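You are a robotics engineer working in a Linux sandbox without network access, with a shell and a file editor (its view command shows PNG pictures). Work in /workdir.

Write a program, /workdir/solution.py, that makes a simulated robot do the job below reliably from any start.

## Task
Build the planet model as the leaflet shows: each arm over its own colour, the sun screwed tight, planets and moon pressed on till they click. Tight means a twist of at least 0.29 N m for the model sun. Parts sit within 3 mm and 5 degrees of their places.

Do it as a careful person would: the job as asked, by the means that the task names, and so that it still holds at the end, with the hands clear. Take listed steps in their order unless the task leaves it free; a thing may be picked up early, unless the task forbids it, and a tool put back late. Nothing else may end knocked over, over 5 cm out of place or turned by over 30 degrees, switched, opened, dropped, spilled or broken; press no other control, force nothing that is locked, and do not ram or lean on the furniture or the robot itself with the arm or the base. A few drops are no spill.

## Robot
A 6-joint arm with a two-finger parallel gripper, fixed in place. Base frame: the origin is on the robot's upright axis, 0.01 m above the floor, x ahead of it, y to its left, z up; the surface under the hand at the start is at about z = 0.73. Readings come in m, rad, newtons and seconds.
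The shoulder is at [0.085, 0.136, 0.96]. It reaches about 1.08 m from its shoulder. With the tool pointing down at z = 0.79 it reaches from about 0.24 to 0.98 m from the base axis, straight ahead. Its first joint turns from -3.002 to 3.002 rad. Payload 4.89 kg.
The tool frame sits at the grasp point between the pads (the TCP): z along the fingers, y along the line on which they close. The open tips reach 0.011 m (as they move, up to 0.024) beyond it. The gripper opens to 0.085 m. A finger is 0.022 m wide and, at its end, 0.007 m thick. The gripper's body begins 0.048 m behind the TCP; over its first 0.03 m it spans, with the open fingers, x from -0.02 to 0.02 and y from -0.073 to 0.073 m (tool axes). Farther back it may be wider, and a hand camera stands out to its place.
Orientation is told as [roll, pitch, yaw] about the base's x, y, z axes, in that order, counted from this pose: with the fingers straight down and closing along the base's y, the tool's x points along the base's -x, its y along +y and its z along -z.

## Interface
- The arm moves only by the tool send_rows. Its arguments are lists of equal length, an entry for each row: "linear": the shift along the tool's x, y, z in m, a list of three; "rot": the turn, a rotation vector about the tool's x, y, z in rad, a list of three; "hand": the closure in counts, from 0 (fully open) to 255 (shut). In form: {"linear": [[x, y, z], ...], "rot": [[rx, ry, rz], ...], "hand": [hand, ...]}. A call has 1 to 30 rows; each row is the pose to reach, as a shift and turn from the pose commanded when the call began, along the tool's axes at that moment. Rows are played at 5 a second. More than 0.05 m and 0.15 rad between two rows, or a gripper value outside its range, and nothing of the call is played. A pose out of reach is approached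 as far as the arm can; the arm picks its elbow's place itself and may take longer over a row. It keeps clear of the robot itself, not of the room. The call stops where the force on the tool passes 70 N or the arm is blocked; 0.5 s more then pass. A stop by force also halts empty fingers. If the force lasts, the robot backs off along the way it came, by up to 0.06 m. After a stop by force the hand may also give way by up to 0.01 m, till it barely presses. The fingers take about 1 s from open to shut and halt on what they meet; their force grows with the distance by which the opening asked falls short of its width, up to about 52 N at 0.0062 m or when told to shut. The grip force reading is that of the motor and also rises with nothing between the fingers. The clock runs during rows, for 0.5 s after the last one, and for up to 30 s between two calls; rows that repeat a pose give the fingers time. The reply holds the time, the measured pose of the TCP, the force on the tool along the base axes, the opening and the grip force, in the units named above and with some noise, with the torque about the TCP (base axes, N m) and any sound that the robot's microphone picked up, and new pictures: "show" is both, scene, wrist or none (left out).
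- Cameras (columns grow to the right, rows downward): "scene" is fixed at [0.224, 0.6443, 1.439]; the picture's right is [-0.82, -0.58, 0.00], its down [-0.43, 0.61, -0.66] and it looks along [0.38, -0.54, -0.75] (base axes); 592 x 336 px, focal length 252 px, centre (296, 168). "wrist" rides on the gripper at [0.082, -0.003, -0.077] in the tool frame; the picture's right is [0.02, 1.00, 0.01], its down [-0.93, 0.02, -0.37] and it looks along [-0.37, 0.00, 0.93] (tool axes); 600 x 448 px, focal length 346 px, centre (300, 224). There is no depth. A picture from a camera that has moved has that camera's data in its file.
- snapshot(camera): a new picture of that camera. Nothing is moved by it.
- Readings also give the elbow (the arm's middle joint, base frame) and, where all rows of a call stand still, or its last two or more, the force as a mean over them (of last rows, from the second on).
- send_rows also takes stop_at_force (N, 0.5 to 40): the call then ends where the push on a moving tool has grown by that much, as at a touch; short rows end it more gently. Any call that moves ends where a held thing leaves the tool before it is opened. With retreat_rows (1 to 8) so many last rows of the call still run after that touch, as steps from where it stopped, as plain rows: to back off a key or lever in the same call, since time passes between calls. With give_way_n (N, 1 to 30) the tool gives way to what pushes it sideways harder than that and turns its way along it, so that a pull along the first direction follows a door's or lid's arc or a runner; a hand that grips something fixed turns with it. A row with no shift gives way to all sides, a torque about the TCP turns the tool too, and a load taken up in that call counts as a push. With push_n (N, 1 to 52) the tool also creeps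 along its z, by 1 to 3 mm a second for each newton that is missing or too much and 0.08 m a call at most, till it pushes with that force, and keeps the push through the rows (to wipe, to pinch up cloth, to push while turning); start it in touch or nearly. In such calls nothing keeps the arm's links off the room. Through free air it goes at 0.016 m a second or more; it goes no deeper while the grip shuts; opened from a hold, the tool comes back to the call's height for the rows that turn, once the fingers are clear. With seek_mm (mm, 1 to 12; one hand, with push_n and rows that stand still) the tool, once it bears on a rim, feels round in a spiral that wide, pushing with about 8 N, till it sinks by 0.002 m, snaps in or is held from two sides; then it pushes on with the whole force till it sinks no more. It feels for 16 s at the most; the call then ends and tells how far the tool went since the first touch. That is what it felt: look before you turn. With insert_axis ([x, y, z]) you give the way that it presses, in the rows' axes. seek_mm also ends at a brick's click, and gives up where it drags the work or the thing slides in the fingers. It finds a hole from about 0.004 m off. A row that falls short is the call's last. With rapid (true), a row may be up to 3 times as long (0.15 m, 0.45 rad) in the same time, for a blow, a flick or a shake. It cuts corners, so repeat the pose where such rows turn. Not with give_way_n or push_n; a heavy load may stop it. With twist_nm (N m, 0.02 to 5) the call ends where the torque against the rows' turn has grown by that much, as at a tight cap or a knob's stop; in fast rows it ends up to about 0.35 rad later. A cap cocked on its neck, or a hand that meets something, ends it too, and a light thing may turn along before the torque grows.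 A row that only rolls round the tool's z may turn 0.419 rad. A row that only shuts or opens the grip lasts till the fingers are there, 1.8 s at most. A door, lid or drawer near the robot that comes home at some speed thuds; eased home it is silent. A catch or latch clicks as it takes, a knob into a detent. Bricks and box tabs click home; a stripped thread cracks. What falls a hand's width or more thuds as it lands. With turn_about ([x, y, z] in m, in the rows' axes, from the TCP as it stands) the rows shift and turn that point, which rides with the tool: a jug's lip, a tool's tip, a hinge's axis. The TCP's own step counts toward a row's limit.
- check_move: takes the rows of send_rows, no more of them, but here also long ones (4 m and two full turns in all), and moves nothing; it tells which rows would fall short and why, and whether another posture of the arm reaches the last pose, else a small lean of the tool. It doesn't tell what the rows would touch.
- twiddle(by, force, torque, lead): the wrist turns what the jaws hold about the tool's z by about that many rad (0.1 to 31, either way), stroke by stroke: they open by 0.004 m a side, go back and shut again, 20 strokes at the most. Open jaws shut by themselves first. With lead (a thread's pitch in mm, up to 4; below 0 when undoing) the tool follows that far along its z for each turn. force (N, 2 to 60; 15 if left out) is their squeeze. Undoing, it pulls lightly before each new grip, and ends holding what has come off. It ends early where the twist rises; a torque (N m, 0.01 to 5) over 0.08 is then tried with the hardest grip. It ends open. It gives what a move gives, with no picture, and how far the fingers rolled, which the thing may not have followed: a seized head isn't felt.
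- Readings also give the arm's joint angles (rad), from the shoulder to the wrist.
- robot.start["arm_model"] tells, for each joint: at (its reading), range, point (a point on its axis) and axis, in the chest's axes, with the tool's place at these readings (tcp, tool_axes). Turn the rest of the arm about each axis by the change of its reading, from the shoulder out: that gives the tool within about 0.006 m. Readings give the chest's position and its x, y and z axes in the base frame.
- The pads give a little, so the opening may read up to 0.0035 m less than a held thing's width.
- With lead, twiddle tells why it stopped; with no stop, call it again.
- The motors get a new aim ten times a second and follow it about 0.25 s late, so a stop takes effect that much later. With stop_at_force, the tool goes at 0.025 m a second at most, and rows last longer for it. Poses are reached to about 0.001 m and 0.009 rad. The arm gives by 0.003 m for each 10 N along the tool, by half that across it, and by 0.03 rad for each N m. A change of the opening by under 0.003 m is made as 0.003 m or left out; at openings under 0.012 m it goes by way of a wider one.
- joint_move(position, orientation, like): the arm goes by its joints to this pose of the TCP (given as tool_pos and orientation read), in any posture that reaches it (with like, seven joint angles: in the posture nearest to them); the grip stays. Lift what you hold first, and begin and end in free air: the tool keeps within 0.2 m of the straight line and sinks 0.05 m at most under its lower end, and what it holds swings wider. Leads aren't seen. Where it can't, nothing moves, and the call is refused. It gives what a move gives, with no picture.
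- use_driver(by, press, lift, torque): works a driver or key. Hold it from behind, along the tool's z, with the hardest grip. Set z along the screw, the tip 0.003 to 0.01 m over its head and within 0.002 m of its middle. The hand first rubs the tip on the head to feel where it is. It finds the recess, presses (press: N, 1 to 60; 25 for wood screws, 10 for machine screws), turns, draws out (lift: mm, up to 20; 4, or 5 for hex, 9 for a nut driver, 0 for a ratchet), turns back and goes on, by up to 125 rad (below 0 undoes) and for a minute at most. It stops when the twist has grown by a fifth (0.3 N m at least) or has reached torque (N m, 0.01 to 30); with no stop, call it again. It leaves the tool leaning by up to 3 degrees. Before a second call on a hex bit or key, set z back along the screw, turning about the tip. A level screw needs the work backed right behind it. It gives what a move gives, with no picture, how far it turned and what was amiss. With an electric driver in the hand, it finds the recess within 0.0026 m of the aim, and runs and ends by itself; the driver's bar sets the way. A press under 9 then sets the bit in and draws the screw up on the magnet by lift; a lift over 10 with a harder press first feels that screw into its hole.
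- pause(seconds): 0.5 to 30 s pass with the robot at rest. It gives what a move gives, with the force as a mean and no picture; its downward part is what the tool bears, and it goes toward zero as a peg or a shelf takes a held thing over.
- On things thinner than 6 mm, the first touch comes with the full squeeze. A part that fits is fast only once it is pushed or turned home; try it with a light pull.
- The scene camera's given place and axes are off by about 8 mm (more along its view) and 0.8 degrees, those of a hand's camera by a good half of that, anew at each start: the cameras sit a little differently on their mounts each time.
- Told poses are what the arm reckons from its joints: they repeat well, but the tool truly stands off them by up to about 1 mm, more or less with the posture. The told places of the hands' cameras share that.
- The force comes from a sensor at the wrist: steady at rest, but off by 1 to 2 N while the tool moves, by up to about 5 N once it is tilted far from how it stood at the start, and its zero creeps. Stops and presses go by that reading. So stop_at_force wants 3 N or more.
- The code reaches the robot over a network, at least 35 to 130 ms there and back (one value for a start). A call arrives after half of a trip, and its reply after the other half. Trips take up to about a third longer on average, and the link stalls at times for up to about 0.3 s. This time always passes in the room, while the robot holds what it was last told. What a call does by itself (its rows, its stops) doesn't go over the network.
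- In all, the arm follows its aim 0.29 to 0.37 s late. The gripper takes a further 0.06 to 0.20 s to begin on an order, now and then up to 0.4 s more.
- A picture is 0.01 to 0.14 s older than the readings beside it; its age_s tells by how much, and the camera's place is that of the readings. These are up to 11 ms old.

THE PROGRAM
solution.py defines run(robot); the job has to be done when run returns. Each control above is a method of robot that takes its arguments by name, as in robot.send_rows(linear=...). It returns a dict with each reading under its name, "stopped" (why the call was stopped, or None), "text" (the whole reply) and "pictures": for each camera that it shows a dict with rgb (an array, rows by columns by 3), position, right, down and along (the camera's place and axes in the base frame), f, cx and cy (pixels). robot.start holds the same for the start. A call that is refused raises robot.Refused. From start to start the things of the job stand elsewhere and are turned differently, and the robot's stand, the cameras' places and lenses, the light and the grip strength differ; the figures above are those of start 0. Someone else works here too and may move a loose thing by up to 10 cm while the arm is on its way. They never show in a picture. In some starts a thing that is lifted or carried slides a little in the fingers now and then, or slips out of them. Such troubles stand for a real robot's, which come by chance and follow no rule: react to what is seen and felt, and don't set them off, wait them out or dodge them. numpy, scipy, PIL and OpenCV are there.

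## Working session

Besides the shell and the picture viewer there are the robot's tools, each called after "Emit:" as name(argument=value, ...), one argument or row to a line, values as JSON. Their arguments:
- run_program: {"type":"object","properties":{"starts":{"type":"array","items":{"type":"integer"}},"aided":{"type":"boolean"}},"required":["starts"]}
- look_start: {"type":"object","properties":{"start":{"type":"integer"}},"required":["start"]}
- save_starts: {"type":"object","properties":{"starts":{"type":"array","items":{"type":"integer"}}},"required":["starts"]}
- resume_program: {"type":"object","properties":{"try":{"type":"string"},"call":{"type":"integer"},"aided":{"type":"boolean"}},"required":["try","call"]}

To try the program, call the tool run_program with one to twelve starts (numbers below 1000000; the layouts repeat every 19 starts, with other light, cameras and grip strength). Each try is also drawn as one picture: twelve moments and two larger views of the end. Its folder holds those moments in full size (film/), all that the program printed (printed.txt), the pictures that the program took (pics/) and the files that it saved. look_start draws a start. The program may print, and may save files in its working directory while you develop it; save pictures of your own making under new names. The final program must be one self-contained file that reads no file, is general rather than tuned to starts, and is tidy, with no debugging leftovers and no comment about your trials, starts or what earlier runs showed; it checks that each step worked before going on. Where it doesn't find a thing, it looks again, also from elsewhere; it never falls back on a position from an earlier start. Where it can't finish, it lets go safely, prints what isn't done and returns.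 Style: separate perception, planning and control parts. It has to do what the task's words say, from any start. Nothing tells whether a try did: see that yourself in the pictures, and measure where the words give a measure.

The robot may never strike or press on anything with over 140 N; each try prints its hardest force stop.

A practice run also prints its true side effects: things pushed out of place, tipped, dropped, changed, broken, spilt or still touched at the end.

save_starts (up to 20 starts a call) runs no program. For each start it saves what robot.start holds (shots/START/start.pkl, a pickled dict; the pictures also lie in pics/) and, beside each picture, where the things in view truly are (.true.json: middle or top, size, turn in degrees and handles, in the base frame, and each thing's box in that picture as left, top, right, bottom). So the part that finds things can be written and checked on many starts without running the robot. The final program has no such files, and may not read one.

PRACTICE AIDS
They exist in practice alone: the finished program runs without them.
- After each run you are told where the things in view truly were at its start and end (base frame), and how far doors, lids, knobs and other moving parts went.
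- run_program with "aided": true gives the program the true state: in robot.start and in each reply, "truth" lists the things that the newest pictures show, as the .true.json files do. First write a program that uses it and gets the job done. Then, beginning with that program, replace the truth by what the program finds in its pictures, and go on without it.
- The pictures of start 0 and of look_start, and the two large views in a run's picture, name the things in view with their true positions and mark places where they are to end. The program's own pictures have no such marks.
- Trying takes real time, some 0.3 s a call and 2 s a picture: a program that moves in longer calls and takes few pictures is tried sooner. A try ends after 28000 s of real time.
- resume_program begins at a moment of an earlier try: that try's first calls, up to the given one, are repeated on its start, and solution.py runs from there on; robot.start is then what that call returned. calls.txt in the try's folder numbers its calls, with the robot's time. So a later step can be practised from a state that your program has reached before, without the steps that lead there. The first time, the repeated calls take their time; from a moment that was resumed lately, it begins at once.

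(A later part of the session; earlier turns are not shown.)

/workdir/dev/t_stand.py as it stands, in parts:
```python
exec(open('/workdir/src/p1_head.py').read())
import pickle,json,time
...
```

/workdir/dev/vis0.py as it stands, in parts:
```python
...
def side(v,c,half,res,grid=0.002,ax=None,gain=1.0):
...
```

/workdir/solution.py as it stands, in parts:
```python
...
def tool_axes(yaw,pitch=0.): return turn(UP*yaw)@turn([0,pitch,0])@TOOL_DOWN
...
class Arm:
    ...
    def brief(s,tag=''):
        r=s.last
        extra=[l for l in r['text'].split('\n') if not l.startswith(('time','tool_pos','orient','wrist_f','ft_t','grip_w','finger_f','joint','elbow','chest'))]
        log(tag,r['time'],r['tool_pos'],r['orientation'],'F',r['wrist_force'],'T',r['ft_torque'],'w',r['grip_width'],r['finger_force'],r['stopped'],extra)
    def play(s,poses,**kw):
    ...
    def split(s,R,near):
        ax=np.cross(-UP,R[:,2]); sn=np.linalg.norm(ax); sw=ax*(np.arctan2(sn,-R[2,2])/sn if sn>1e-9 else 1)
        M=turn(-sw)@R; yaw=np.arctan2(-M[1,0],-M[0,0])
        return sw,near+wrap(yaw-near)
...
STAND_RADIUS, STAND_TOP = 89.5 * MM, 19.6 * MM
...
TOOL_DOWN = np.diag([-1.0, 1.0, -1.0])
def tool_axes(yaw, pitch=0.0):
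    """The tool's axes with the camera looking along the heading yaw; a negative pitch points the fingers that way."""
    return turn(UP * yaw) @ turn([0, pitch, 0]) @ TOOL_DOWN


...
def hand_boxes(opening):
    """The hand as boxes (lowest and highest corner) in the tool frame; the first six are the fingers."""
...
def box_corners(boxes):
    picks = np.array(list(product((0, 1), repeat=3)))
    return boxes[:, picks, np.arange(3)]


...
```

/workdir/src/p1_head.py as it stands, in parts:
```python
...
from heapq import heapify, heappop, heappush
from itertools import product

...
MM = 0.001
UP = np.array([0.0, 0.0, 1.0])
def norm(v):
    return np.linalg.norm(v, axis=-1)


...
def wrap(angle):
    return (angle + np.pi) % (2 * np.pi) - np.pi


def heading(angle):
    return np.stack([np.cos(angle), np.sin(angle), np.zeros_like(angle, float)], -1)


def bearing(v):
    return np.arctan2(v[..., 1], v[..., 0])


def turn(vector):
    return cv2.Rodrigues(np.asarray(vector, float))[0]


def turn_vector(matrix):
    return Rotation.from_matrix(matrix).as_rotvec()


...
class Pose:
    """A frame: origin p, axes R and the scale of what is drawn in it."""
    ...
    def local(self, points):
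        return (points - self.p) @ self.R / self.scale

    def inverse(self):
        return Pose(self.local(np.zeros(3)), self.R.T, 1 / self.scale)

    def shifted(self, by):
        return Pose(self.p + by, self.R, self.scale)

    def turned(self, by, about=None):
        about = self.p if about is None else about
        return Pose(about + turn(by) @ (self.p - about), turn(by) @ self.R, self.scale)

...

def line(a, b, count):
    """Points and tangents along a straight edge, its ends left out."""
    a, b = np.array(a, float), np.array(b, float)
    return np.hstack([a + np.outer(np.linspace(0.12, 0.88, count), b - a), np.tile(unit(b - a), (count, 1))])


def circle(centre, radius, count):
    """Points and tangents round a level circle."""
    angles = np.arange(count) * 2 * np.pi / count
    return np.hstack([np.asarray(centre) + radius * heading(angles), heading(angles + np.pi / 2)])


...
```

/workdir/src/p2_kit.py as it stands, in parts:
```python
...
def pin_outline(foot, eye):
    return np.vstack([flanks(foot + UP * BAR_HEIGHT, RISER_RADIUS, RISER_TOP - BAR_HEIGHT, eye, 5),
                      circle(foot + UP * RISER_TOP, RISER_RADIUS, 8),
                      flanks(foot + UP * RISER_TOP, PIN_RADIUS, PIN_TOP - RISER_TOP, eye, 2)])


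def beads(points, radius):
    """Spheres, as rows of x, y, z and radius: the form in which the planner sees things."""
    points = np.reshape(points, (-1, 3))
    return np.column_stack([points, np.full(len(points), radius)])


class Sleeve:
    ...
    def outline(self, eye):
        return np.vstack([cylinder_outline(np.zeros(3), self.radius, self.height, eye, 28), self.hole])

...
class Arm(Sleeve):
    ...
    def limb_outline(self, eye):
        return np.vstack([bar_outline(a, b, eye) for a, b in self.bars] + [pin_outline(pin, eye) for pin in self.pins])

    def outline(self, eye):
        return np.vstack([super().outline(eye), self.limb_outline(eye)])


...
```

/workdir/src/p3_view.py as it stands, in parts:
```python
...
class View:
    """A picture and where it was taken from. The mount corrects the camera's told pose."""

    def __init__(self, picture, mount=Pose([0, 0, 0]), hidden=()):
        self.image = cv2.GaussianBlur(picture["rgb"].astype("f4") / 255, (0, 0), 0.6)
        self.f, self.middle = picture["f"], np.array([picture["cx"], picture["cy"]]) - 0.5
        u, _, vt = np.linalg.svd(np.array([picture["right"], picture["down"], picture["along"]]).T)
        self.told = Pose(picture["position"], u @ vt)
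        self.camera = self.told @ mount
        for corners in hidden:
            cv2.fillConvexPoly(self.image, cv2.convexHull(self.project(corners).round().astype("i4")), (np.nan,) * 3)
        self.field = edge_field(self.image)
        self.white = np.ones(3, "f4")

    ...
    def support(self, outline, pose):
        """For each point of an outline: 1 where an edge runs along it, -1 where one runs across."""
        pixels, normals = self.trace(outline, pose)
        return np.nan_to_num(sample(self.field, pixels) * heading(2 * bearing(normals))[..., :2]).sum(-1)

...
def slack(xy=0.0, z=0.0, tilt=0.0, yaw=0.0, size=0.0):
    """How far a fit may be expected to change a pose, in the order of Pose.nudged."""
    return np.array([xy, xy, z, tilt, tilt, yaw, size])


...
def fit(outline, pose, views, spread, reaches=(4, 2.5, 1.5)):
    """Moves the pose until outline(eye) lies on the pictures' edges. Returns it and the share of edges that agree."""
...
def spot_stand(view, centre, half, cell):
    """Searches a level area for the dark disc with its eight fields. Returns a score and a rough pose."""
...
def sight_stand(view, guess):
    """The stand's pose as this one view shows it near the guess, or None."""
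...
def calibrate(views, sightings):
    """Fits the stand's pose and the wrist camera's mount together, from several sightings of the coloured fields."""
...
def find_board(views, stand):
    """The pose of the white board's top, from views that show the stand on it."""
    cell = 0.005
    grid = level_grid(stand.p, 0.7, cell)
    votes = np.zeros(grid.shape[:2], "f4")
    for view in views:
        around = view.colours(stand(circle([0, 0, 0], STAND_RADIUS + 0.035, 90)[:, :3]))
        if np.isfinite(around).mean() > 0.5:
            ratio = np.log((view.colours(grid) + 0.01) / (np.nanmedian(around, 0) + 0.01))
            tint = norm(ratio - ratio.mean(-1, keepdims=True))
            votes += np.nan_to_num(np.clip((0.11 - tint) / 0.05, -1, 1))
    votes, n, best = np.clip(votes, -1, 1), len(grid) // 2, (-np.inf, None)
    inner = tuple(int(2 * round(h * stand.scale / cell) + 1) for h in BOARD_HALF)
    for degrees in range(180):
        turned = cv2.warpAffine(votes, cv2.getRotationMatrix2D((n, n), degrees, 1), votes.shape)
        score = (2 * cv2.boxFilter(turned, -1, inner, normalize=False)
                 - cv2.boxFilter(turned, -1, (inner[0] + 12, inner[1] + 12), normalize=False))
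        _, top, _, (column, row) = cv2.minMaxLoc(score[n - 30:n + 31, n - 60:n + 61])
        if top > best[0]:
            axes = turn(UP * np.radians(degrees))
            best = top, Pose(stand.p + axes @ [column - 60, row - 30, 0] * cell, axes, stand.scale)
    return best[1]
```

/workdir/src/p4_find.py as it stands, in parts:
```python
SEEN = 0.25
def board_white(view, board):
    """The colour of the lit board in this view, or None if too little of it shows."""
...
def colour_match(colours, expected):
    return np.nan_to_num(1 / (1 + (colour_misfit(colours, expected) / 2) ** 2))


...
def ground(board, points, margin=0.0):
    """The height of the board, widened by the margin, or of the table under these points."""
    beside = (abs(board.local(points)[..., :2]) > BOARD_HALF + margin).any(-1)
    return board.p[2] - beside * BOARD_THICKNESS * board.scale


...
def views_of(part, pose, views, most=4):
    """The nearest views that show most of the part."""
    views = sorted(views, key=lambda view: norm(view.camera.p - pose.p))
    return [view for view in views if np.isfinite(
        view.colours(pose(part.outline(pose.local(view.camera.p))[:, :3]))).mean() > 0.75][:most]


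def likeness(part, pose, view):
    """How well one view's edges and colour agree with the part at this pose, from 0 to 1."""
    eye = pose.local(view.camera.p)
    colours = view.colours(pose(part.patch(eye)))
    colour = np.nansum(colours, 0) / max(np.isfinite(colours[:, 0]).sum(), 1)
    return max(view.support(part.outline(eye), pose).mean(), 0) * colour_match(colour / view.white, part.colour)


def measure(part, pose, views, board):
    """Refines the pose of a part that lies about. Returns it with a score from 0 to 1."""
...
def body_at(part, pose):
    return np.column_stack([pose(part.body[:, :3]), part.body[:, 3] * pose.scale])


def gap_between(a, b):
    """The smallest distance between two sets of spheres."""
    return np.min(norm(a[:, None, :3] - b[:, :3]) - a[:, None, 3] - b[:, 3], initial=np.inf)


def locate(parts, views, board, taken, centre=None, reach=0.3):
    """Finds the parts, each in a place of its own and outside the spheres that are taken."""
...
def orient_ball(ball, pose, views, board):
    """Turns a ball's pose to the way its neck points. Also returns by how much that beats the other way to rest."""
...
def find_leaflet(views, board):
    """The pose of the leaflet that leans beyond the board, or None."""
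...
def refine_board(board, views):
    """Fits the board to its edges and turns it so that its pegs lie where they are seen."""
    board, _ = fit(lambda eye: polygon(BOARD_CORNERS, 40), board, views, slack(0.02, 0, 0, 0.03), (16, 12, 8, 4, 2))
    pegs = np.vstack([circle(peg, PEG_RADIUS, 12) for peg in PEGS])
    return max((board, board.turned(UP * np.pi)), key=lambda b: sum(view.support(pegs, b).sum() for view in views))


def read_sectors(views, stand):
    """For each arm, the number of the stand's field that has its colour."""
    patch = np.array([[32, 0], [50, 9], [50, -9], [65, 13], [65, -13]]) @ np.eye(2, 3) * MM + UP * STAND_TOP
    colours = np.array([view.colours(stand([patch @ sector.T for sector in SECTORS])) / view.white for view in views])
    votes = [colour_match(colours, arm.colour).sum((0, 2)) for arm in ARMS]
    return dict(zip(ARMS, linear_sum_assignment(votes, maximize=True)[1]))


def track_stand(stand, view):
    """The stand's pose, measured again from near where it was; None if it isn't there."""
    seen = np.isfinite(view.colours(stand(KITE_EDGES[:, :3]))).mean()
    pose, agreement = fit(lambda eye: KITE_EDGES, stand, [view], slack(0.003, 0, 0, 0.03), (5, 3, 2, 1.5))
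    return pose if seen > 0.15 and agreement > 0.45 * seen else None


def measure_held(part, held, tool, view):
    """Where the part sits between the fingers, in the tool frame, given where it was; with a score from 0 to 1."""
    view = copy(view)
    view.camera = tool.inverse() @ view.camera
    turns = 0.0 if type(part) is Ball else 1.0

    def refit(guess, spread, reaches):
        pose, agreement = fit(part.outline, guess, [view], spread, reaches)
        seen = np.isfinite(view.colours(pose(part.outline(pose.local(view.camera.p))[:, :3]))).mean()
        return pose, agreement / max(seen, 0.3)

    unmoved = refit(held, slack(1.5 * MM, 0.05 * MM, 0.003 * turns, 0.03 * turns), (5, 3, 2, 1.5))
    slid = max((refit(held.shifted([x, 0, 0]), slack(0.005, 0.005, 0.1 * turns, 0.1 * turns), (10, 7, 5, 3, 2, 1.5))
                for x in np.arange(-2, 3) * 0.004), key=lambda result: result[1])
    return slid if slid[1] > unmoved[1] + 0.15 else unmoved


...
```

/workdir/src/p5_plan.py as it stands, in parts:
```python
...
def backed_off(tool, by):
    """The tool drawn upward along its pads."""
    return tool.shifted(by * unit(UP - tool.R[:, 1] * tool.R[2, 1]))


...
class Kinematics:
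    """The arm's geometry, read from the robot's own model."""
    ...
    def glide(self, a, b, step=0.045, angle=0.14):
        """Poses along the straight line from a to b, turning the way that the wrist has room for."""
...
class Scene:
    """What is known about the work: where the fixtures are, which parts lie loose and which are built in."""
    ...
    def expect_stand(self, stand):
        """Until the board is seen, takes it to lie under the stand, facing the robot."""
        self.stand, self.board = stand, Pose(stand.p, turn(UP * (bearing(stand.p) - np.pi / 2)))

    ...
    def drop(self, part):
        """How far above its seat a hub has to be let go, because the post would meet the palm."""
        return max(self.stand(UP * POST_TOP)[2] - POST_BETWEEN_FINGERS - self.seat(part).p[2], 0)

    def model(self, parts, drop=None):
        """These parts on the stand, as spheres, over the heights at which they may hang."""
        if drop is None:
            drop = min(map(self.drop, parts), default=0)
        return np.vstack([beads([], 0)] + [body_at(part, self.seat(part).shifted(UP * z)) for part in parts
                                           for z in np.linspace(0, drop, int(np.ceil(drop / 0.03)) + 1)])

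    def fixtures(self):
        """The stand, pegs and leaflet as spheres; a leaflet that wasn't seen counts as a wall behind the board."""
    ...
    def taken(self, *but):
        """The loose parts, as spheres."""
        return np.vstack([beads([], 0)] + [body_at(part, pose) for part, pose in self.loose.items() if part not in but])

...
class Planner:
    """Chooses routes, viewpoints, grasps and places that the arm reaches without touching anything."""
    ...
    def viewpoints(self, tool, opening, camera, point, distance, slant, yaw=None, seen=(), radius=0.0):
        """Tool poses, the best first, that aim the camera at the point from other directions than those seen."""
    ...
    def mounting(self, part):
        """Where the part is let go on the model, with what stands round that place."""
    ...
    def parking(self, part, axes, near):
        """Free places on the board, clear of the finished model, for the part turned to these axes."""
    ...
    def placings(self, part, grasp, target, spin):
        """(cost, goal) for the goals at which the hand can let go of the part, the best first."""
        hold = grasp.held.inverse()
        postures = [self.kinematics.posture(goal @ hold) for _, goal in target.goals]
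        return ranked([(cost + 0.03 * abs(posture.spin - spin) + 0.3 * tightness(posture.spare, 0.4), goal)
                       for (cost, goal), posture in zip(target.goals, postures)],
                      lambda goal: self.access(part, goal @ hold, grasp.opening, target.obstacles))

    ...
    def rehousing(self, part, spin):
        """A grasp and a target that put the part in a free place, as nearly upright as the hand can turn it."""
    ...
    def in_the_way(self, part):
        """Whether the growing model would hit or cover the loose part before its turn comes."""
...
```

```bash
cd /workdir && cat > src/p6_hand.py <<'E'
# ======================================================================================================================
# Control
# ======================================================================================================================

class Setback(Exception):
    """A step didn't work; the job looks again and takes it up anew."""


class Hand:
    """Moves the arm and the fingers, and keeps their latest readings."""

    def __init__(self, robot, planner):
        self.robot, self.planner = robot, planner
        self.closure = 0
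        self.part = self.grasp = None
        self.read(robot.start)

    def read(self, reply):
        self.reply, self.opening = reply, reply["grip_width"]
        self.tool = Pose(reply["tool_pos"], Rotation.from_euler("xyz", reply["orientation"]).as_matrix() @ TOOL_DOWN)
        self.roll = reply["joint angles"][-1]
        self.spin = reply["joint angles"][0] - self.roll

    def send(self, steps, **options):
        """Plays poses given in the tool's own frame. Returns whether something stopped them."""
        self.read(self.robot.send_rows(linear=[step.p.tolist() for step in steps],
                                       rot=[turn_vector(step.R).tolist() for step in steps],
                                       hand=[self.closure] * len(steps), **options))
        if self.part and not self.spans(self.part):
            self.planner.scene.loose[self.part] = self.load
            self.part = None
            raise Setback("it slipped out of the fingers")
        return bool(self.reply["stopped"])

    @property
    def load(self):
        """The pose of the part in the hand."""
        return self.tool @ self.grasp.held

    def spans(self, part):
        return abs(self.opening - 2 * part.radius * self.grasp.held.scale) < 3 * MM

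    def move(self, goal, step=0.04, **options):
        """Goes straight to the goal. Returns whether something stopped the hand."""
        for _ in range(10):
            way = self.planner.kinematics.glide(self.tool, goal, step)
            if self.send([self.tool.inverse() @ pose for pose in way[:30]], **options):
                return True
            if len(way) <= 30:
                break
        return False

    def align(self, goal):
        """Takes out the last tenths of a millimetre."""
        for _ in range(3):
            if norm(self.tool(0.02 * UP) - goal(0.02 * UP)) > 0.25 * MM:
                self.send([self.tool.inverse() @ goal] * 2)

    def travel(self, goal):
        """Goes to the goal by a clear route. Returns False, without moving, if there is none."""
        load = body_at(self.part, self.grasp.held) if self.part else beads([], 0)
        route = self.planner.route(self.tool, goal, self.opening, load)
        for corner in route or []:
            if self.move(corner) or norm(self.tool.p - corner.p) > 0.012:
                raise Setback("the arm stopped on its way")
        return route is not None

    def rise(self, by=HOVER):
        self.move(backed_off(self.tool, by), 0.012)

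    def set_fingers(self, opening):
        self.closure = int(np.interp(opening / MM, [0, 9, 13.3, 18.3, 25.4, 35.1, 52.3, 68.3, 85],
                                     [255, 230, 215, 200, 180, 150, 100, 50, 0]))
        self.send([HERE] * 2)

    def let_go(self):
        self.part = None
        self.set_fingers(self.grasp.opening)

    def twist(self, angle, step, advance=0.0, **options):
        """Rolls the tool about its own axis. Returns whether something stopped it."""
        count = int(abs(angle) / step) + 1
        return self.send([Pose(UP * advance * k / count, turn(UP * angle * k / count)) for k in range(1, count + 1)],
                         **options)

    def picture(self):
        self.send([HERE] * 2, show="wrist")
        return self.reply["pictures"]["wrist"]


class Scout:
    """Takes the wrist camera where it is needed and keeps the scene up to date."""

    def __init__(self, hand, start):
        self.hand, self.planner, self.scene = hand, hand.planner, hand.planner.scene
        self.first_views = [View(start["pictures"][camera]) for camera in ("scene", "wrist")]
        self.camera = hand.tool.inverse() @ self.first_views[1].told
        self.mount, self.white = HERE, None
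        self.mirages = {}

    def view(self):
        picture = self.hand.picture()
        return self.balanced(View(picture, self.mount, self.hand.tool(box_corners(hand_boxes(self.hand.opening)[:6]))))

    def balanced(self, view):
        white = board_white(view, self.scene.board)
        view.white = self.white = self.white if white is None else white
        return view

    def look_at(self, point, distance, slant, **wishes):
        """A view of the point, or None if the camera can't get there."""
        hand = self.hand
        choices = self.planner.viewpoints(hand.tool, hand.opening, self.camera @ self.mount, point, distance, slant, **wishes)
        return self.view() if any(map(hand.travel, islice(choices, 10))) else None

    def look_around(self, point, distance, count, radius, seen=()):
        """These and so many more views of the point, each from another side."""
        views = list(seen)
        for _ in range(count):
            views += filter(None, [self.look_at(point, distance, 0.8, seen=views, radius=radius)])
        return views

    def stand_guesses(self):
        """Places at which to look for the stand: where the first pictures show it, then all along the table."""
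        spots = [spot_stand(view, np.array([0.55, 0, BOARD_LEVEL]), (0.6, 1.0), 0.004) for view in self.first_views]
        return ([pose for _, pose in sorted(spots, key=lambda s: -s[0]) if pose and 0.35 < norm(pose.p[:2]) < 0.95]
                + [Pose(0.65 * heading(angle) + UP * BOARD_LEVEL) for angle in (0, 0.5, 1, -0.5, -1)])

    def circle_stand(self, guess):
        """Views of the stand from all sides, each with the pose at which it shows the stand."""
        views, sightings = [], []
        for distance, facing, pitch, aside in CALIBRATION_VIEWS:
            self.scene.expect_stand(sightings[0] if sightings else guess)
            stand = self.scene.stand
            axes = tool_axes(bearing(stand.p) + facing, pitch)
            eye = stand.p + UP * STAND_TOP + axes @ (aside * self.camera.R[:, 0] - distance * self.camera.R[:, 2])
            view = self.hand.travel(Pose(eye - axes @ self.camera.p, axes)) and self.view()
            sighting = view and sight_stand(view, stand)
            if sighting:
                views.append(view)
                sightings.append(sighting)
            elif not sightings:
                break
        return views, sightings

    def find_fixtures(self):
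        """Finds the stand and the board, and calibrates the camera on the way. Returns the views taken."""
        for guess in self.stand_guesses():
            views, sightings = self.circle_stand(guess)
            if len(views) >= 5:
                stand, mount, agreement = calibrate(views, sightings)
                if agreement > 0.8:
                    self.mount, self.scene.stand = mount, stand
                    self.scene.board = find_board(views + self.first_views[:1], stand)
                    return [self.balanced(view) for view in views]
        raise Setback("the stand is nowhere to be seen")

    def sweep(self, distance, slant):
        """Views that cover the board and the table round it."""
        board = self.scene.board
        columns = np.linspace(-0.45, 0.45, int(1.5 / distance))
        spots = [(u, v, 0) for k, u in enumerate(columns) for v in (-0.1, 0.13)[::(-1) ** k]]
        return list(filter(None, [self.look_at(board(spot), distance, slant, yaw=board.yaw + np.pi / 2) for spot in spots]))

    def survey(self):
        scene = self.scene
        self.hand.set_fingers(0.015)
        views = self.find_fixtures()
        scene.sectors = read_sectors(views, scene.stand)
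        views += self.sweep(0.3, 0.0)
        scene.board = refine_board(scene.board, views)
        scene.leaflet = find_leaflet(views, scene.board)
        scene.loose = locate(PARTS, views, scene.board, scene.fixtures())

    def refresh(self, views, centre):
        """Measures the loose parts that these views show again, and looks nearby for those that are gone."""
        scene = self.scene
        for part, pose in list(scene.loose.items()):
            if norm(pose.p[:2] - centre[:2]) < 0.1 and len(views_of(part, pose, views)) > 1:
                scene.loose[part], score = measure(part, pose, views, scene.board)
                if score < SEEN:
                    del scene.loose[part]
        self.find_missing(views, centre, 0.15)

    def find_missing(self, views, *area):
        scene = self.scene
        missing = [part for part in PARTS if part not in scene.loose and part not in scene.built]
        scene.loose.update(locate(missing, views, scene.board, np.vstack([scene.fixtures(), scene.taken()]), *area))

    def search(self, part):
        """Looks over the whole table until the part shows."""
        for distance, slant in ((0.3, 0.0), (0.24, 0.5)):
            if part not in self.scene.loose:
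                self.find_missing(self.sweep(distance, slant))
        if part not in self.scene.loose:
            raise Setback("it is nowhere to be seen")

    def inspect(self, part):
        """Looks closely at a loose part, makes sure that it is this one and returns its pose."""
        scene = self.scene
        for _ in range(4):
            self.search(part)
            centre = np.array([*scene.loose[part].p[:2], ground(scene.board, scene.loose[part].p) + part.foot + part.face])
            distance, count = (0.2, 2) if isinstance(part, Sleeve) else (0.17, 3)
            views = self.look_around(centre, distance, count, part.radius)
            self.refresh(views, centre)
            if part in scene.loose:
                self.identify(part, views)
            if part in scene.loose and norm(scene.loose[part].p[:2] - centre[:2]) < 0.025:
                if type(part) is Ball:
                    self.orient(part, views)
                return scene.loose[part]
        raise Setback("it isn't where it seemed to be")

    def identify(self, part, views):
        """Swaps the part with the one that these close views show in its place, if that is another."""
        scene, pose = self.scene, self.scene.loose[part]
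        alike = [other for other in PARTS if type(other) is type(part) and other not in scene.built
                 and abs(other.radius / part.radius - 1) < 0.25]
        scores = {other: measure(other, pose, views, scene.board)[1] for other in alike}
        winner = max(scores, key=scores.get)
        if winner is not part:
            del scene.loose[part]
            if winner in scene.loose:
                scene.loose[part] = scene.loose[winner]
            scene.loose[winner] = pose

    def orient(self, ball, views):
        """Finds out which way the ball's neck points, from more sides if that isn't plain."""
        pose, margin = orient_ball(ball, self.scene.loose[ball], views, self.scene.board)
        if margin < 0.3:
            views = self.look_around(pose.p, 0.17, 2, ball.radius, views)
            pose, _ = orient_ball(ball, measure(ball, pose, views, self.scene.board)[0], views, self.scene.board)
        self.scene.loose[ball] = pose

    def follow_stand(self, view):
        """Measures the stand again in this view. Returns whether it was seen where it was."""
        stand = track_stand(self.scene.stand, view)
        self.scene.stand = stand or self.scene.stand
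        return stand is not None

    def refind_stand(self):
        """Looks for the stand from above, in case it was moved."""
        scene = self.scene
        view = self.look_at(scene.stand.p, 0.38, 0.0)
        if view and not self.follow_stand(view):
            scene.stand = sight_stand(view, scene.stand) or scene.stand
            scene.sectors = read_sectors([view], scene.stand)

    def sees_mounted(self, part):
        """Whether a close look shows the part in its place on the model."""
        scene, views = self.scene, []
        for _ in range(3):
            middle = body_at(part, scene.seat(part))[:, :3].mean(0)
            view = self.look_at(middle, 0.24, 0.5, seen=views, radius=part.radius)
            if view:
                views.append(view)
                self.follow_stand(view)
                if shows_mounted(part, scene.seat(part), scene.drop(scene.built[-1]) if isinstance(part, Arm) else 0, view):
                    return True
        return False


E
cat > src/p7_job.py <<'E'
# ======================================================================================================================
# The job
# ======================================================================================================================

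ATTEMPTS = 6
TIGHT = 0.42
THREAD_PITCH = 1.0 * MM
WRIST_SWING = 2.9
ARM_GIVE = 0.3 * MM
FEELING_OFFSETS = np.vstack([np.zeros(3), circle(np.zeros(3), 0.9 * MM, 6)[:, :3], circle(np.zeros(3), 1.8 * MM, 10)[:, :3]])


class Builder:
    """Takes the leaflet's steps in order, checks each one and takes it up again after a setback."""

    def __init__(self, robot):
        self.scene = Scene()
        self.planner = Planner(self.scene, Kinematics(robot.start))
        self.hand = Hand(robot, self.planner)
        self.scout = Scout(self.hand, robot.start)

    def build(self):
        self.scout.survey()
        for part in PARTS:
            self.make_room()
            if not self.persist(self.install, part) and part not in PLANETS:
                return

    def persist(self, step, part):
        """Takes a step until it works. Returns whether it did."""
        for _ in range(ATTEMPTS):
            try:
                self.free_hand()
                step(part)
                return True
            except Setback as setback:
                print(f"{part.name}: {setback}")
        return False

    def make_room(self):
        for part in PARTS:
            if part in self.scene.loose and self.planner.in_the_way(part):
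                self.persist(self.clear_away, part)

    def clear_away(self, part):
        self.scout.inspect(part)
        self.rehouse(part)

    def install(self, part):
        self.fetch(part)
        if part is SUN:
            self.screw_on()
        elif part in PLANETS:
            self.press_on(part)
        else:
            self.slide_on(part)
        self.scene.built.append(part)
        if not self.scout.sees_mounted(part):
            self.scene.built.remove(part)
            raise Setback("it doesn't show in its place")

    def fetch(self, part):
        """Picks the part up in a way that fits the model, first standing it upright or moving it if need be."""
        for _ in range(6):
            pose = self.scout.inspect(part)
            if isinstance(part, Sleeve) or pose.tilt < 0.1:
                grasp = self.planner.grasp(part, self.planner.mounting(part), self.hand.spin, straight=part is SUN)
                if grasp:
                    return self.pick(part, grasp)
            self.rehouse(part)
        raise Setback("it can't be stood where the hand can take it")

    def rehouse(self, part):
        """Moves the part to a free place or, if the fingers can't get at it, a part that lies next to it."""
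        loose = self.scene.loose
        gaps = {other: gap_between(body_at(part, loose[part]), body_at(other, pose)) for other, pose in loose.items()}
        for other in sorted((other for other in gaps if gaps[other] < 0.025), key=gaps.get):
            plan = self.planner.rehousing(other, self.hand.spin)
            if plan:
                self.pick(other, plan[0])
                return self.set_down(plan[1])
        raise Setback("the hand can't get at it")

    def pick(self, part, grasp):
        hand, loose = self.hand, self.scene.loose
        hand.grasp = grasp
        self.go(backed_off(loose[part] @ grasp.held.inverse(), HOVER), grasp.opening)
        pose = confirm(part, loose[part], self.scout.view())
        if pose is None:
            raise Setback("it has been moved")
        loose[part], tool = pose, pose @ grasp.held.inverse()
        hand.align(backed_off(tool, HOVER))
        hand.move(tool, 0.005, stop_at_force=5)
        if norm(hand.tool.p - tool.p) > 2.5 * MM:
            hand.rise()
            raise Setback("the fingers met something on the way down")
        hand.set_fingers(0)
        if not hand.spans(part):
            hand.let_go()
            hand.rise()
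            raise Setback("the fingers didn't close on it")
        held = hand.tool.inverse() @ loose.pop(part)
        hand.part, hand.grasp = part, grasp._replace(held=held.shifted([0, -held(UP * part.face)[1], 0]))
        hand.rise()

    def go(self, tool, opening=None):
        if opening:
            self.hand.set_fingers(opening)
        if not self.hand.travel(tool):
            raise Setback("there is no clear way")

    def hover(self, target, height):
        """Carries the part to this height over the target and sees how it sits. Returns the goal and the view."""
        hand = self.hand
        for _, goal in islice(self.planner.placings(hand.part, hand.grasp, target, hand.spin), 5):
            if hand.travel(goal.shifted(UP * height) @ hand.grasp.held.inverse()):
                view = self.scout.view()
                hand.grasp = hand.grasp._replace(held=measure_held(hand.part, hand.grasp.held, hand.tool, view))
                return goal, view
        raise Setback("there is no clear way to its place")

    def lower(self, goal, height, force, step, **options):
        """Brings the part straight down to the goal from this height. Returns how far above the goal it ends."""
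        hand = self.hand
        tool = goal @ hand.grasp.held.inverse()
        hand.move(tool.shifted(UP * height), 0.012)
        hand.align(tool.shifted(UP * height))
        hand.move(tool.shifted(-UP * (MM + ARM_GIVE * force)), step, stop_at_force=force, **options)
        return hand.load.p[2] - goal.p[2]

    def set_down(self, target):
        hand, part = self.hand, self.hand.part
        goal, _ = self.hover(target, HOVER)
        self.lower(goal, 0.006, 3, 0.0015)
        self.scene.loose[part] = hand.load
        hand.let_go()
        hand.rise()

    def free_hand(self):
        """After a setback, sets down what is still in the hand and checks that the stand is where it was."""
        hand = self.hand
        if hand.part:
            self.set_down(self.planner.parking(hand.part, turn(UP * hand.load.yaw), hand.tool.p))
            self.scout.refind_stand()

    def slide_on(self, part):
        """Threads an arm or the sleeve on to the post."""
        hand, scene = self.hand, self.scene
        target, stand = self.planner.mounting(part), scene.stand
        post = stand(UP * POST_TOP)[2] - target.goals[0][1].p[2]
        goal, view = self.hover(target, post + 0.022)
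        if not self.scout.follow_stand(view):
            raise Setback("the stand has been moved")
        short = self.lower(scene.stand @ stand.inverse() @ goal, post + 0.004, 20, 0.005, give_way_n=2)
        if short > 3 * MM:
            hand.rise(post + 0.022 - short)
            raise Setback("it doesn't go down the post")
        hand.let_go()
        hand.rise(post + 0.022)

    def feel_for_hole(self, goal, peg):
        """Lowers a ball's hole over a peg of this length, feeling round where it comes down on its rim."""
        for offset in FEELING_OFFSETS:
            if self.lower(goal.shifted(offset), peg + 2.5 * MM, 4, 0.001) < peg - 2 * MM:
                return
        self.hand.rise()
        raise Setback("its hole doesn't find the pin")

    def press_on(self, planet):
        hand, scene = self.hand, self.scene
        arm, pin = ARMS[PLANETS[planet][0]], PLANETS[planet][1]
        goal, view = self.hover(self.planner.mounting(planet), HOVER)
        self.scout.follow_stand(view)
        top = measure_pin(arm, pin, scene.seat(arm), view)
        if top is None:
            raise Setback("its pin isn't where it was")
        goal = Pose(top + UP * planet.foot * goal.scale, goal.R, goal.scale)
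        self.feel_for_hole(goal, PIN_TOP - RISER_TOP)
        for force in (6, 9, 12, 16, 22, 30, 40):
            if "snap" in hand.reply["text"]:
                break
            depth = hand.load.p[2] - goal.p[2] + 1.5 * MM + ARM_GIVE * force
            hand.move(hand.tool.shifted(-UP * depth), 0.001, stop_at_force=force)
        else:
            hand.rise()
            raise Setback("it doesn't click")
        hand.let_go()
        hand.rise()

    def screw_on(self):
        hand, scene = self.hand, self.scene
        goal, view = self.hover(self.planner.mounting(SUN), HOVER)
        if not self.scout.follow_stand(view):
            raise Setback("the stand has been moved")
        hand.twist(-WRIST_SWING - hand.roll, 0.41)
        seat = scene.seat(SUN)
        self.feel_for_hole(Pose(seat.p, hand.load.R, seat.scale), scene.stand(UP * (POST_TOP + SUN.foot))[2] - seat.p[2])
        for _ in range(12):
            stroke = WRIST_SWING - hand.roll
            if hand.twist(stroke, 0.2, THREAD_PITCH * stroke / (2 * np.pi), twist_nm=0.08):
                break
            self.regrip(-WRIST_SWING)
        self.regrip(-1.5)
        tight = self.tighten()
        hand.let_go()
        hand.rise()
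        if not tight:
            print("The sun is on, but it may not be tight.")

    def regrip(self, roll):
        self.hand.let_go()
        self.hand.twist(roll - self.hand.roll, 0.41)
        self.hand.set_fingers(0)

    def tighten(self):
        """Twists in small steps, bearing down so that the stand doesn't turn along. Returns whether it got tight."""
        hand, push = self.hand, 25
        hand.send([HERE] * 8, push_n=push)
        rest, twist = hand.reply["ft_torque"][2], 0.0
        for _ in range(30):
            hand.twist(0.05, 0.03, push_n=push)
            before, twist = twist, hand.reply["ft_torque"][2] - rest
            if twist >= TIGHT:
                return True
            if 0.15 < twist < before + 0.015:
                push = min(push + 8, 50)
        return False

    def withdraw(self):
        """Leaves the hand empty and well clear of the model."""
        hand = self.hand
        try:
            self.free_hand()
        except Setback:
            hand.move(hand.tool.shifted(UP * (self.scene.board.p[2] - hand.tool.p[2])), 0.005, stop_at_force=4)
            hand.let_go()
        hand.travel(Pose(0.55 * heading(bearing(hand.tool.p)) + UP * (BOARD_LEVEL + 0.33), tool_axes(hand.spin)))


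def run(robot):
    builder = Builder(robot)
    try:
        builder.build()
    except (Setback, robot.Refused) as trouble:
        print(f"Stopped: {trouble}")
    builder.withdraw()
    missing = [part.name for part in PARTS if part not in builder.scene.built]
    print(f"Not fitted: {', '.join(missing)}." if missing else "The model is built.")
E
python - <<'E'
s=open('/workdir/src/p1_head.py').read()
s=s.replace("from itertools import product","from itertools import islice, product")
s=s.replace('''def line(a, b, count):''','''HERE = Pose([0, 0, 0])


def line(a, b, count):''')
open('/workdir/src/p1_head.py','w').write(s)
s=open('/workdir/src/p3_view.py').read()
s=s.replace("mount=Pose([0, 0, 0])","mount=HERE")
s=s.replace('''            best = top, Pose(stand.p + axes @ [column - 60, row - 30, 0] * cell, axes, stand.scale)
    return best[1]
''','''            best = top, Pose(stand.p + axes @ [column - 60, row - 30, 0] * cell, axes, stand.scale)
    return max((best[1], best[1].turned(UP * np.pi)), key=lambda board: board.R[:, 1] @ board.p)

''')
open('/workdir/src/p3_view.py','w').write(s)
s=open('/workdir/src/p6_hand.py').read()
s=s.replace('''class Setback(''','''BOARD_LEVEL = 0.745
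# Views of the stand: the camera's distance, the hand's yaw from the stand's bearing, its pitch and a step to the side.
CALIBRATION_VIEWS = [(0.42, 0, 0.35, 0), (0.32, 0, 0.3, -0.16), (0.28, -1.5, -0.4, 0), (0.31, -2.6, 0.3, 0),
                     (0.32, 0, 0.3, 0.16), (0.28, 1.5, -0.4, 0), (0.31, 2.6, 0.3, 0)]


class Setback(''')
open('/workdir/src/p6_hand.py','w').write(s)
s=open('/workdir/src/p4_find.py').read()
s=s[:s.index("def measure_held")]+'''def confirm(part, pose, view):
    """A loose part's pose, corrected by this last view before the grip; None if it is no longer there."""
    found, _ = fit(part.outline, pose, [view], slack(MM, 0, 0, 0.01 * isinstance(part, Sleeve)))
    return found if likeness(part, found, view) > 0.7 * SEEN else None


def measure_held(part, held, tool, view):
    """Where the part sits between the fingers, in the tool frame, given where it was."""
    view = copy(view)
    view.camera = tool.inverse() @ view.camera
    turns = 0.0 if type(part) is Ball else 1.0

    def refit(guess, spread, reaches):
        pose, agreement = fit(part.outline, guess, [view], spread, reaches)
        seen = np.isfinite(view.colours(pose(part.outline(pose.local(view.camera.p))[:, :3]))).mean()
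        return pose, agreement / max(seen, 0.3)

    unmoved = refit(held, slack(1.5 * MM, 0.05 * MM, 0.003 * turns, 0.03 * turns), (5, 3, 2, 1.5))
    slid = max((refit(held.shifted([x, 0, 0]), slack(0.005, 0.005, 0.1 * turns, 0.1 * turns), (10, 7, 5, 3, 2, 1.5))
                for x in np.arange(-2, 3) * 0.004), key=lambda result: result[1])
    return slid[0] if slid[1] > unmoved[1] + 0.15 else unmoved[0]


def measure_limb(arm, pose, view, drop=0.0):
    """An arm's pose on the post, which may hang up to drop higher than its seat; None if it doesn't show."""
    tries = [pose.shifted(UP * z).turned(UP * yaw) for z in np.arange(0, drop + MM, 0.002) for yaw in (-0.025, 0, 0.025)]
    pose = max(tries, key=lambda p: view.support(arm.limb_outline(p.local(view.camera.p)), p).sum())
    pose, _ = fit(arm.limb_outline, pose, [view], slack(0.3 * MM, 0.1 * drop, 0.3 * drop, 0.03), (5, 3, 2, 1.5))
    colours = view.colours(pose(np.linspace(*arm.bars[0], 20) + UP * BAR_HEIGHT)) / view.white
    return pose if np.sort(colour_match(colours, arm.colour))[-6:].mean() > 0.5 else None


def measure_pin(arm, pin, seat, view):
    """The top of the riser under one of an arm's pins; None if it doesn't show."""
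    pose = measure_limb(arm, seat, view)
    if pose is None:
        return None
    pose, agreement = fit(lambda eye: pin_outline(arm.pins[pin], eye), pose, [view], slack(0.7 * MM), (2.5, 1.5, 1.5))
    return pose(arm.pins[pin] + UP * RISER_TOP) if agreement > 0.3 else None


def shows_mounted(part, seat, drop, view):
    """Whether the view shows the part at its seat or, for an arm, up to drop above it."""
    if isinstance(part, Arm):
        pose = measure_limb(part, seat, view, drop)
        return pose is not None and abs(wrap(pose.yaw - seat.yaw)) < 0.08
    pose, _ = fit(part.outline, seat, [view], slack(0.003), (10, 6, 3, 1.5))
    return likeness(part, pose, view) > 0.7 * SEEN and norm(pose.p - seat.p) < 0.008


'''
open('/workdir/src/p4_find.py','w').write(s)
E
cat > dev/wrap.py <<'E'


# ---- dev recorder ----
import pickle as _pk, time as _time, traceback as _tb, builtins as _bi, base64 as _b64
np.set_printoptions(precision=4, suppress=True, linewidth=250)
_D = dict(call=0, t=0.0, truth={}, log=None, ev=[], b=None, depth=0)
def _log(*a):
    if _D['log'] is None: _D['log'] = open('log.txt', 'w')
    _bi.print('%4d %6.1f' % (_D['call'], _D['t']), *a, file=_D['log'], flush=True)
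def print(*a):
    _log('PRINT', *a); _bi.print(_D['call'], *a)
def _fmt(x):
    if isinstance(x, Pose): return '<%.1f %.1f %.1f y%.1f t%.1f>' % (*x.p * 1000, np.degrees(x.yaw), np.degrees(x.tilt))
    if isinstance(x, (Sleeve, Ball)): return x.name
    if isinstance(x, View): return 'v%d' % getattr(x, 'call', 0)
    if isinstance(x, Target): return 'T%d' % len(x.goals)
    if isinstance(x, (float, np.floating)): return '%.4g' % x
    if isinstance(x, np.ndarray): return str(x) if x.size < 5 else '[%d]' % len(x)
    if isinstance(x, dict): return '{' + ', '.join(_fmt(k) + ':' + _fmt(v) for k, v in x.items()) + '}'
    if isinstance(x, (list, tuple)): return '(' + ' '.join(map(_fmt, x)) + ')'
    if isinstance(x, (Builder, Scout, Hand, Planner)): return ''
    return str(x)
def _raw(x):
    if isinstance(x, Pose): return ('Pose', x.p, x.R, x.scale)
    if isinstance(x, (Sleeve, Ball)): return ('Part', x.name)
    if isinstance(x, View): return ('View', getattr(x, 'call', 0), getattr(x, 'hid', ()), _raw(x.camera), x.white, _raw(x.told), x.f)
    if isinstance(x, dict): return ('dict', [(_raw(k), _raw(v)) for k, v in x.items()])
    if isinstance(x, (list, tuple)): return ('list', [_raw(v) for v in x])
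    if isinstance(x, (Builder, Scout, Hand, Planner)): return None
    return x
def _cook(x, view=None):
    if not isinstance(x, tuple): return x
    if x[0] == 'Pose': return Pose(*x[1:])
    if x[0] == 'Part': return [p for p in PARTS if p.name == x[1]][0]
    if x[0] == 'View': return view(*x[1:])
    if x[0] == 'dict': return {_cook(k, view): _cook(v, view) for k, v in x[1]}
    return [_cook(v, view) for v in x[1]]
def _true(part):
    s = _D['b'].scene.stand.scale if _D['b'].scene.stand else 1
    for (n, size), (c, t) in _D['truth'].items():
        n = n.split()[-1]
        if part == n or (part != 'stand' and (n == part.name.lower() or (n == 'arm' and isinstance(part, Arm) and abs((part.pins[0, 0] + .0192) * s - size) < .005))):
            return 'TRUE@%d %s y%s t%s z%s' % (c, t['centre'], t['yaw'], t['tilt'], t['foot_top_z'])
    return ''
def _spy(owner, name, keep=False, pre=False, extra=None):
    f = owner[name] if isinstance(owner, dict) else getattr(owner, name)
    def g(*a, **k):
        if pre: _log('>', name, _fmt(a))
        t0 = _time.process_time(); r = f(*a, **k); dt = _time.process_time() - t0
        if not pre: _log(name, _fmt(a), '->', _fmt(r), '%.1fs' % dt if dt > 1 else '', extra(a, r) if extra else '')
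        if keep:
            with open('events.pkl', 'ab') as o: _pk.dump((name, _D['call'], _raw(a), _raw(r), dict(_D['truth'])), o)
        return r
    owner.__setitem__(name, g) if isinstance(owner, dict) else setattr(owner, name, g)
_part_truth = lambda a, r: _true([x for x in a if isinstance(x, (Sleeve, Ball))][0])
def _setup():
    G = globals()
    for n in ('confirm', 'measure_held', 'measure_pin', 'shows_mounted', 'orient_ball'): _spy(G, n, True, extra=_part_truth)
    for n in ('track_stand', 'calibrate'): _spy(G, n, True, extra=lambda a, r: _true('stand'))
    for n in ('locate', 'refine_board', 'find_leaflet', 'read_sectors', 'sight_stand'): _spy(G, n, True)
    _spy(Scout, 'inspect', extra=_part_truth); _spy(Scout, 'refresh', True); _spy(Scout, 'identify', True, extra=lambda a, r: '%.2f' % measure(a[1], a[0].scene.loose[a[1]], a[2], a[0].scene.board)[1] if a[1] in a[0].scene.loose else 'gone')
    for n in ('install', 'rehouse', 'pick', 'set_down', 'clear_away', 'tighten'): _spy(Builder, n, pre=True)
    _spy(Builder, 'lower', extra=lambda a, r: 'end' + _fmt(a[0].hand.load)); _spy(Planner, 'grasp'); _spy(Planner, 'route')
    persist = Builder.persist
    def p(self, step, part):
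        s = self.scout
        with open('states.pkl', 'ab') as o: _pk.dump((_D['call'], part.name, _raw(dict(scene=self.scene.__dict__, mount=s.mount, camera=s.camera, white=s.white, kin=self.planner.kinematics.__dict__))), o)
        if part.name == STOP: raise Setback('dev stop')
        return persist(self, step, part)
    Builder.persist = p
class _Robot:
    def __init__(s, r): s.r = r; s.start = r.start; s.Refused = r.Refused
    def send_rows(s, **k):
        r = s.r.send_rows(**k); _D['call'] += 1; _D['t'] = r['time']
        if k.get('show'):
            for t in r.get('truth') or []:
                if 'size' in t: _D['truth'][(t['name'], t['size'][0])] = (_D['call'], t)
        opts = {a: b for a, b in k.items() if a not in ('linear', 'rot', 'hand')}
        more = [l[:150] for l in r['text'].split('\n') if not l.startswith(('time', 'tool_pos', 'orient', 'wrist_f', 'ft_t', 'grip_w', 'finger_f', 'joint', 'elbow', 'chest', 'mean f', 'truth'))]
        _log('    .', len(k['hand']), k['hand'][0], opts or '', r['tool_pos'], r['orientation'], 'F', r['wrist_force'], 'T', r['ft_torque'][2], 'w', r['grip_width'], (r['stopped'] or '')[:70], more or '')
        return r
_run = run
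def run(robot):
    _setup()
    init = Builder.__init__
    def i(self, r):
        _D['b'] = self
        if not STATE: return init(self, r)
        _D['call'], _, st = _pk.loads(_b64.b64decode(STATE)); st = _cook(st)
        self.scene = Scene(); self.scene.__dict__.update(st['scene']); kin = Kinematics.__new__(Kinematics); kin.__dict__.update(st['kin'])
        r.start = dict(r.start); r.start['pictures'] = {c: robot.snapshot(camera=c)['pictures'][c] for c in ('scene', 'wrist')}; _D['call'] += 2
        Kinematics.__init__ = lambda k, s: k.__dict__.update(st['kin'])
        init(self, r); self.scene.__dict__.update(st['scene']); self.scout.mount, self.scout.white = st['mount'], st['white']
        Scout.survey = lambda s: None
    Builder.__init__ = i
    try: _run(_Robot(robot))
    except Exception:
        _log(_tb.format_exc()); _bi.print(_tb.format_exc()[-500:])
E
cat > dev/build.py <<'E'
"""build.py [final] | [stop=NAME] [resume=RUN:CALL]"""
import sys,glob,pickle,base64
s=''.join(open(f).read().rstrip('\n')+'\n\n\n' for f in sorted(glob.glob('/workdir/src/p*.py'))).rstrip('\n')+'\n'
o=dict(a.split('=') for a in sys.argv[1:] if '=' in a); st=None
if 'resume' in o:
    run,call=o['resume'].split(':'); f=open(f'/workdir/runs/{run}/states.pkl','rb')
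    while True:
        x=pickle.load(f)
        if str(x[0])==call or x[1]==call: st=base64.b64encode(pickle.dumps(x)).decode(); print('resume',run,x[0],x[1]); break
if 'final' not in sys.argv: s+=f'STOP={o.get("stop")!r}\nSTATE={st!r}\n'+open('/workdir/dev/wrap.py').read()
open('/workdir/solution.py','w').write(s); compile(s,'s','exec'); print(s.count('\n'),'lines')
E
python dev/build.py "stop=brown arm"; python -m pyflakes solution.py 2>&1 | head
```

```text
1706 lines
python3.13: No module named pyflakes
```

Emit:
run_program(
  starts=[0,14,5],
  aided=true,
)

```text
start 0: the program ran to its end; ended at 195 s after 84 calls; force stops 0; side effects: none; picture: runs/018_start0/film.png
truly, at the start (base frame, m): planet stand middle [0.684, 0.265, 0.814], turned -140.0 degrees; planet arm middle [0.754, 0.571, 0.753], turned 88.0 degrees; planet arm middle [0.868, 0.542, 0.753], turned -83.0 degrees; planet arm middle [0.797, 0.581, 0.753], turned 97.0 degrees; planet arm middle [0.676, 0.568, 0.753], turned 105.0 degrees; planet arm middle [0.617, 0.588, 0.753], turned 74.0 degrees; planet arm middle [0.639, 0.046, 0.753], turned -174.0 degrees; planet arm middle [0.562, 0.674, 0.753], turned 1.0 degrees; planet arm middle [0.515, 0.206, 0.744], turned 113.0 degrees; brass sleeve middle [0.542, 0.273, 0.748], turned -33.0 degrees; planet neptune middle [0.838, -0.039, 0.76], turned -90.0 degrees; planet uranus middle [0.829, -0.132, 0.753], turned 93.0 degrees; planet saturn middle [0.675, -0.074, 0.755], turned 154.0 degrees; planet jupiter middle [0.558, 0.083, 0.758], turned -77.0 degrees; planet mars middle [0.665, -0.136, 0.748], turned -13.0 degrees; planet earth middle [0.9, 0.095, 0.742], turned -103.0 degrees
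truly, at the end (base frame, m): planet stand middle [0.684, 0.265, 0.814], turned -140.0 degrees; planet arm middle [0.771, 0.257, 0.775], turned -5.0 degrees; planet arm middle [0.677, 0.187, 0.827], turned -95.0 degrees; planet arm middle [0.797, 0.581, 0.753], turned 97.0 degrees; planet arm middle [0.676, 0.568, 0.753], turned 105.0 degrees; planet arm middle [0.617, 0.588, 0.753], turned 74.0 degrees; planet arm middle [0.639, 0.046, 0.753], turned -174.0 degrees; planet arm middle [0.562, 0.674, 0.753], turned 1.0 degrees; planet arm middle [0.515, 0.206, 0.744], turned 113.0 degrees; brass sleeve middle [0.542, 0.273, 0.748], turned -33.0 degrees; planet neptune middle [0.838, -0.039, 0.76], turned -90.0 degrees; planet saturn middle [0.675, -0.074, 0.755], turned 154.0 degrees; planet jupiter middle [0.558, 0.083, 0.758], turned -77.0 degrees; planet mars middle [0.665, -0.136, 0.748], turned -13.0 degrees; planet earth middle [0.9, 0.095, 0.742], turned -103.0 degrees; planet venus middle [0.641, -0.188, 0.741], turned -28.0 degrees
83 Stopped: dev stop
84 Not fitted: brown arm, orange arm, red arm, green arm, yellow arm, grey arm, sleeve, sun, Jupiter, Saturn, Uranus, Neptune, moon, Mercury, Venus, Earth, Mars.

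start 14: the program ran to its end; ended at 220 s after 100 calls; force stops 0; side effects: none; picture: runs/018_start14/film.png
truly, at the start (base frame, m): planet stand middle [0.444, -0.417, 0.825], turned -164.0 degrees; planet arm middle [0.878, -0.422, 0.764], turned -136.0 degrees; planet arm middle [0.883, -0.339, 0.764], turned 31.0 degrees; planet arm middle [0.83, -0.314, 0.764], turned -155.0 degrees; planet arm middle [0.82, -0.245, 0.764], turned 35.0 degrees; planet arm middle [0.75, -0.21, 0.764], turned 58.0 degrees; planet arm middle [0.338, -0.553, 0.764], turned -135.0 degrees; planet arm middle [0.708, -0.165, 0.764], turned -112.0 degrees; planet arm middle [0.301, -0.494, 0.764], turned -119.0 degrees; brass sleeve middle [0.587, -0.307, 0.759], turned 55.0 degrees; planet neptune middle [0.396, -0.752, 0.763], turned -137.0 degrees; planet uranus middle [0.285, -0.882, 0.753], turned 56.0 degrees; planet saturn middle [0.22, -0.743, 0.758], turned 72.0 degrees; planet jupiter middle [0.367, -0.632, 0.769], turned 2.0 degrees; planet mars middle [0.322, -0.774, 0.76], turned 84.0 degrees; planet earth middle [0.728, -0.624, 0.752], turned -151.0 degrees
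truly, at the end (base frame, m): planet stand middle [0.444, -0.417, 0.825], turned -164.0 degrees; planet arm middle [0.521, -0.46, 0.823], turned -29.0 degrees; planet arm middle [0.406, -0.486, 0.838], turned -119.0 degrees; planet arm middle [0.83, -0.314, 0.764], turned -155.0 degrees; planet arm middle [0.82, -0.245, 0.764], turned 35.0 degrees; planet arm middle [0.75, -0.21, 0.764], turned 58.0 degrees; planet arm middle [0.494, -0.587, 0.764], turned -135.0 degrees; planet arm middle [0.301, -0.494, 0.764], turned -119.0 degrees; brass sleeve middle [0.587, -0.307, 0.759], turned 55.0 degrees; planet neptune middle [0.396, -0.752, 0.763], turned -137.0 degrees; planet uranus middle [0.285, -0.882, 0.753], turned 56.0 degrees; planet saturn middle [0.22, -0.743, 0.758], turned 72.0 degrees; planet jupiter middle [0.367, -0.632, 0.769], turned 2.0 degrees; planet mars middle [0.322, -0.774, 0.76], turned 84.0 degrees; planet earth middle [0.728, -0.624, 0.752], turned -151.0 degrees; planet venus middle [0.211, -0.571, 0.761], turned 28.0 degrees
99 Stopped: dev stop
100 Not fitted: brown arm, orange arm, red arm, green arm, yellow arm, grey arm, sleeve, sun, Jupiter, Saturn, Uranus, Neptune, moon, Mercury, Venus, Earth, Mars.

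start 5: the program ran to its end; ended at 244 s after 118 calls; force stops 0; side effects: none; picture: runs/018_start5/film.png
truly, at the start (base frame, m): planet stand middle [0.721, 0.19, 0.831], turned -86.0 degrees; planet arm middle [0.951, 0.483, 0.768], turned 16.0 degrees; planet arm middle [0.76, 0.478, 0.771], turned 92.0 degrees; planet arm middle [0.814, 0.44, 0.771], turned -91.0 degrees; planet arm middle [0.723, 0.466, 0.771], turned 86.0 degrees; planet arm middle [0.661, 0.504, 0.771], turned -121.0 degrees; planet arm middle [0.671, -0.002, 0.771], turned -78.0 degrees; planet arm middle [0.573, 0.485, 0.77], turned 62.0 degrees; planet arm middle [0.589, 0.095, 0.771], turned -50.0 degrees; brass sleeve middle [0.726, 0.335, 0.765], turned -19.0 degrees; planet neptune middle [0.621, -0.167, 0.769], turned -8.0 degrees; planet uranus middle [0.82, -0.235, 0.77], turned 124.0 degrees; planet saturn middle [0.793, -0.132, 0.772], turned 78.0 degrees; planet jupiter middle [0.602, 0.182, 0.775], turned 132.0 degrees; planet mars middle [0.737, -0.26, 0.766], turned -120.0 degrees; planet venus middle [0.65, -0.132, 0.767], turned -16.0 degrees
truly, at the end (base frame, m): planet stand middle [0.721, 0.191, 0.831], turned -85.0 degrees; planet arm middle [0.778, 0.257, 0.792], turned 50.0 degrees; planet arm middle [0.78, 0.14, 0.842], turned -40.0 degrees; planet arm middle [0.814, 0.44, 0.771], turned -91.0 degrees; planet arm middle [0.723, 0.466, 0.771], turned 86.0 degrees; planet arm middle [0.661, 0.504, 0.771], turned -121.0 degrees; planet arm middle [0.671, -0.002, 0.771], turned -78.0 degrees; planet arm middle [0.573, 0.485, 0.77], turned 62.0 degrees; planet arm middle [0.589, 0.095, 0.771], turned -50.0 degrees; brass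 sleeve middle [0.726, 0.335, 0.765], turned -19.0 degrees; planet neptune middle [0.621, -0.167, 0.769], turned -8.0 degrees; planet saturn middle [0.793, -0.132, 0.772], turned 78.0 degrees; planet jupiter middle [0.632, 0.296, 0.775], turned 162.0 degrees; planet venus middle [0.65, -0.132, 0.767], turned -16.0 degrees; model sun middle [0.671, -0.258, 0.779], turned -175.0 degrees; planet kit board middle [0.713, 0.157, 0.758], turned -96.0 degrees
117 Stopped: dev stop
118 Not fitted: brown arm, orange arm, red arm, green arm, yellow arm, grey arm, sleeve, sun, Jupiter, Saturn, Uranus, Neptune, moon, Mercury, Venus, Earth, Mars.
```

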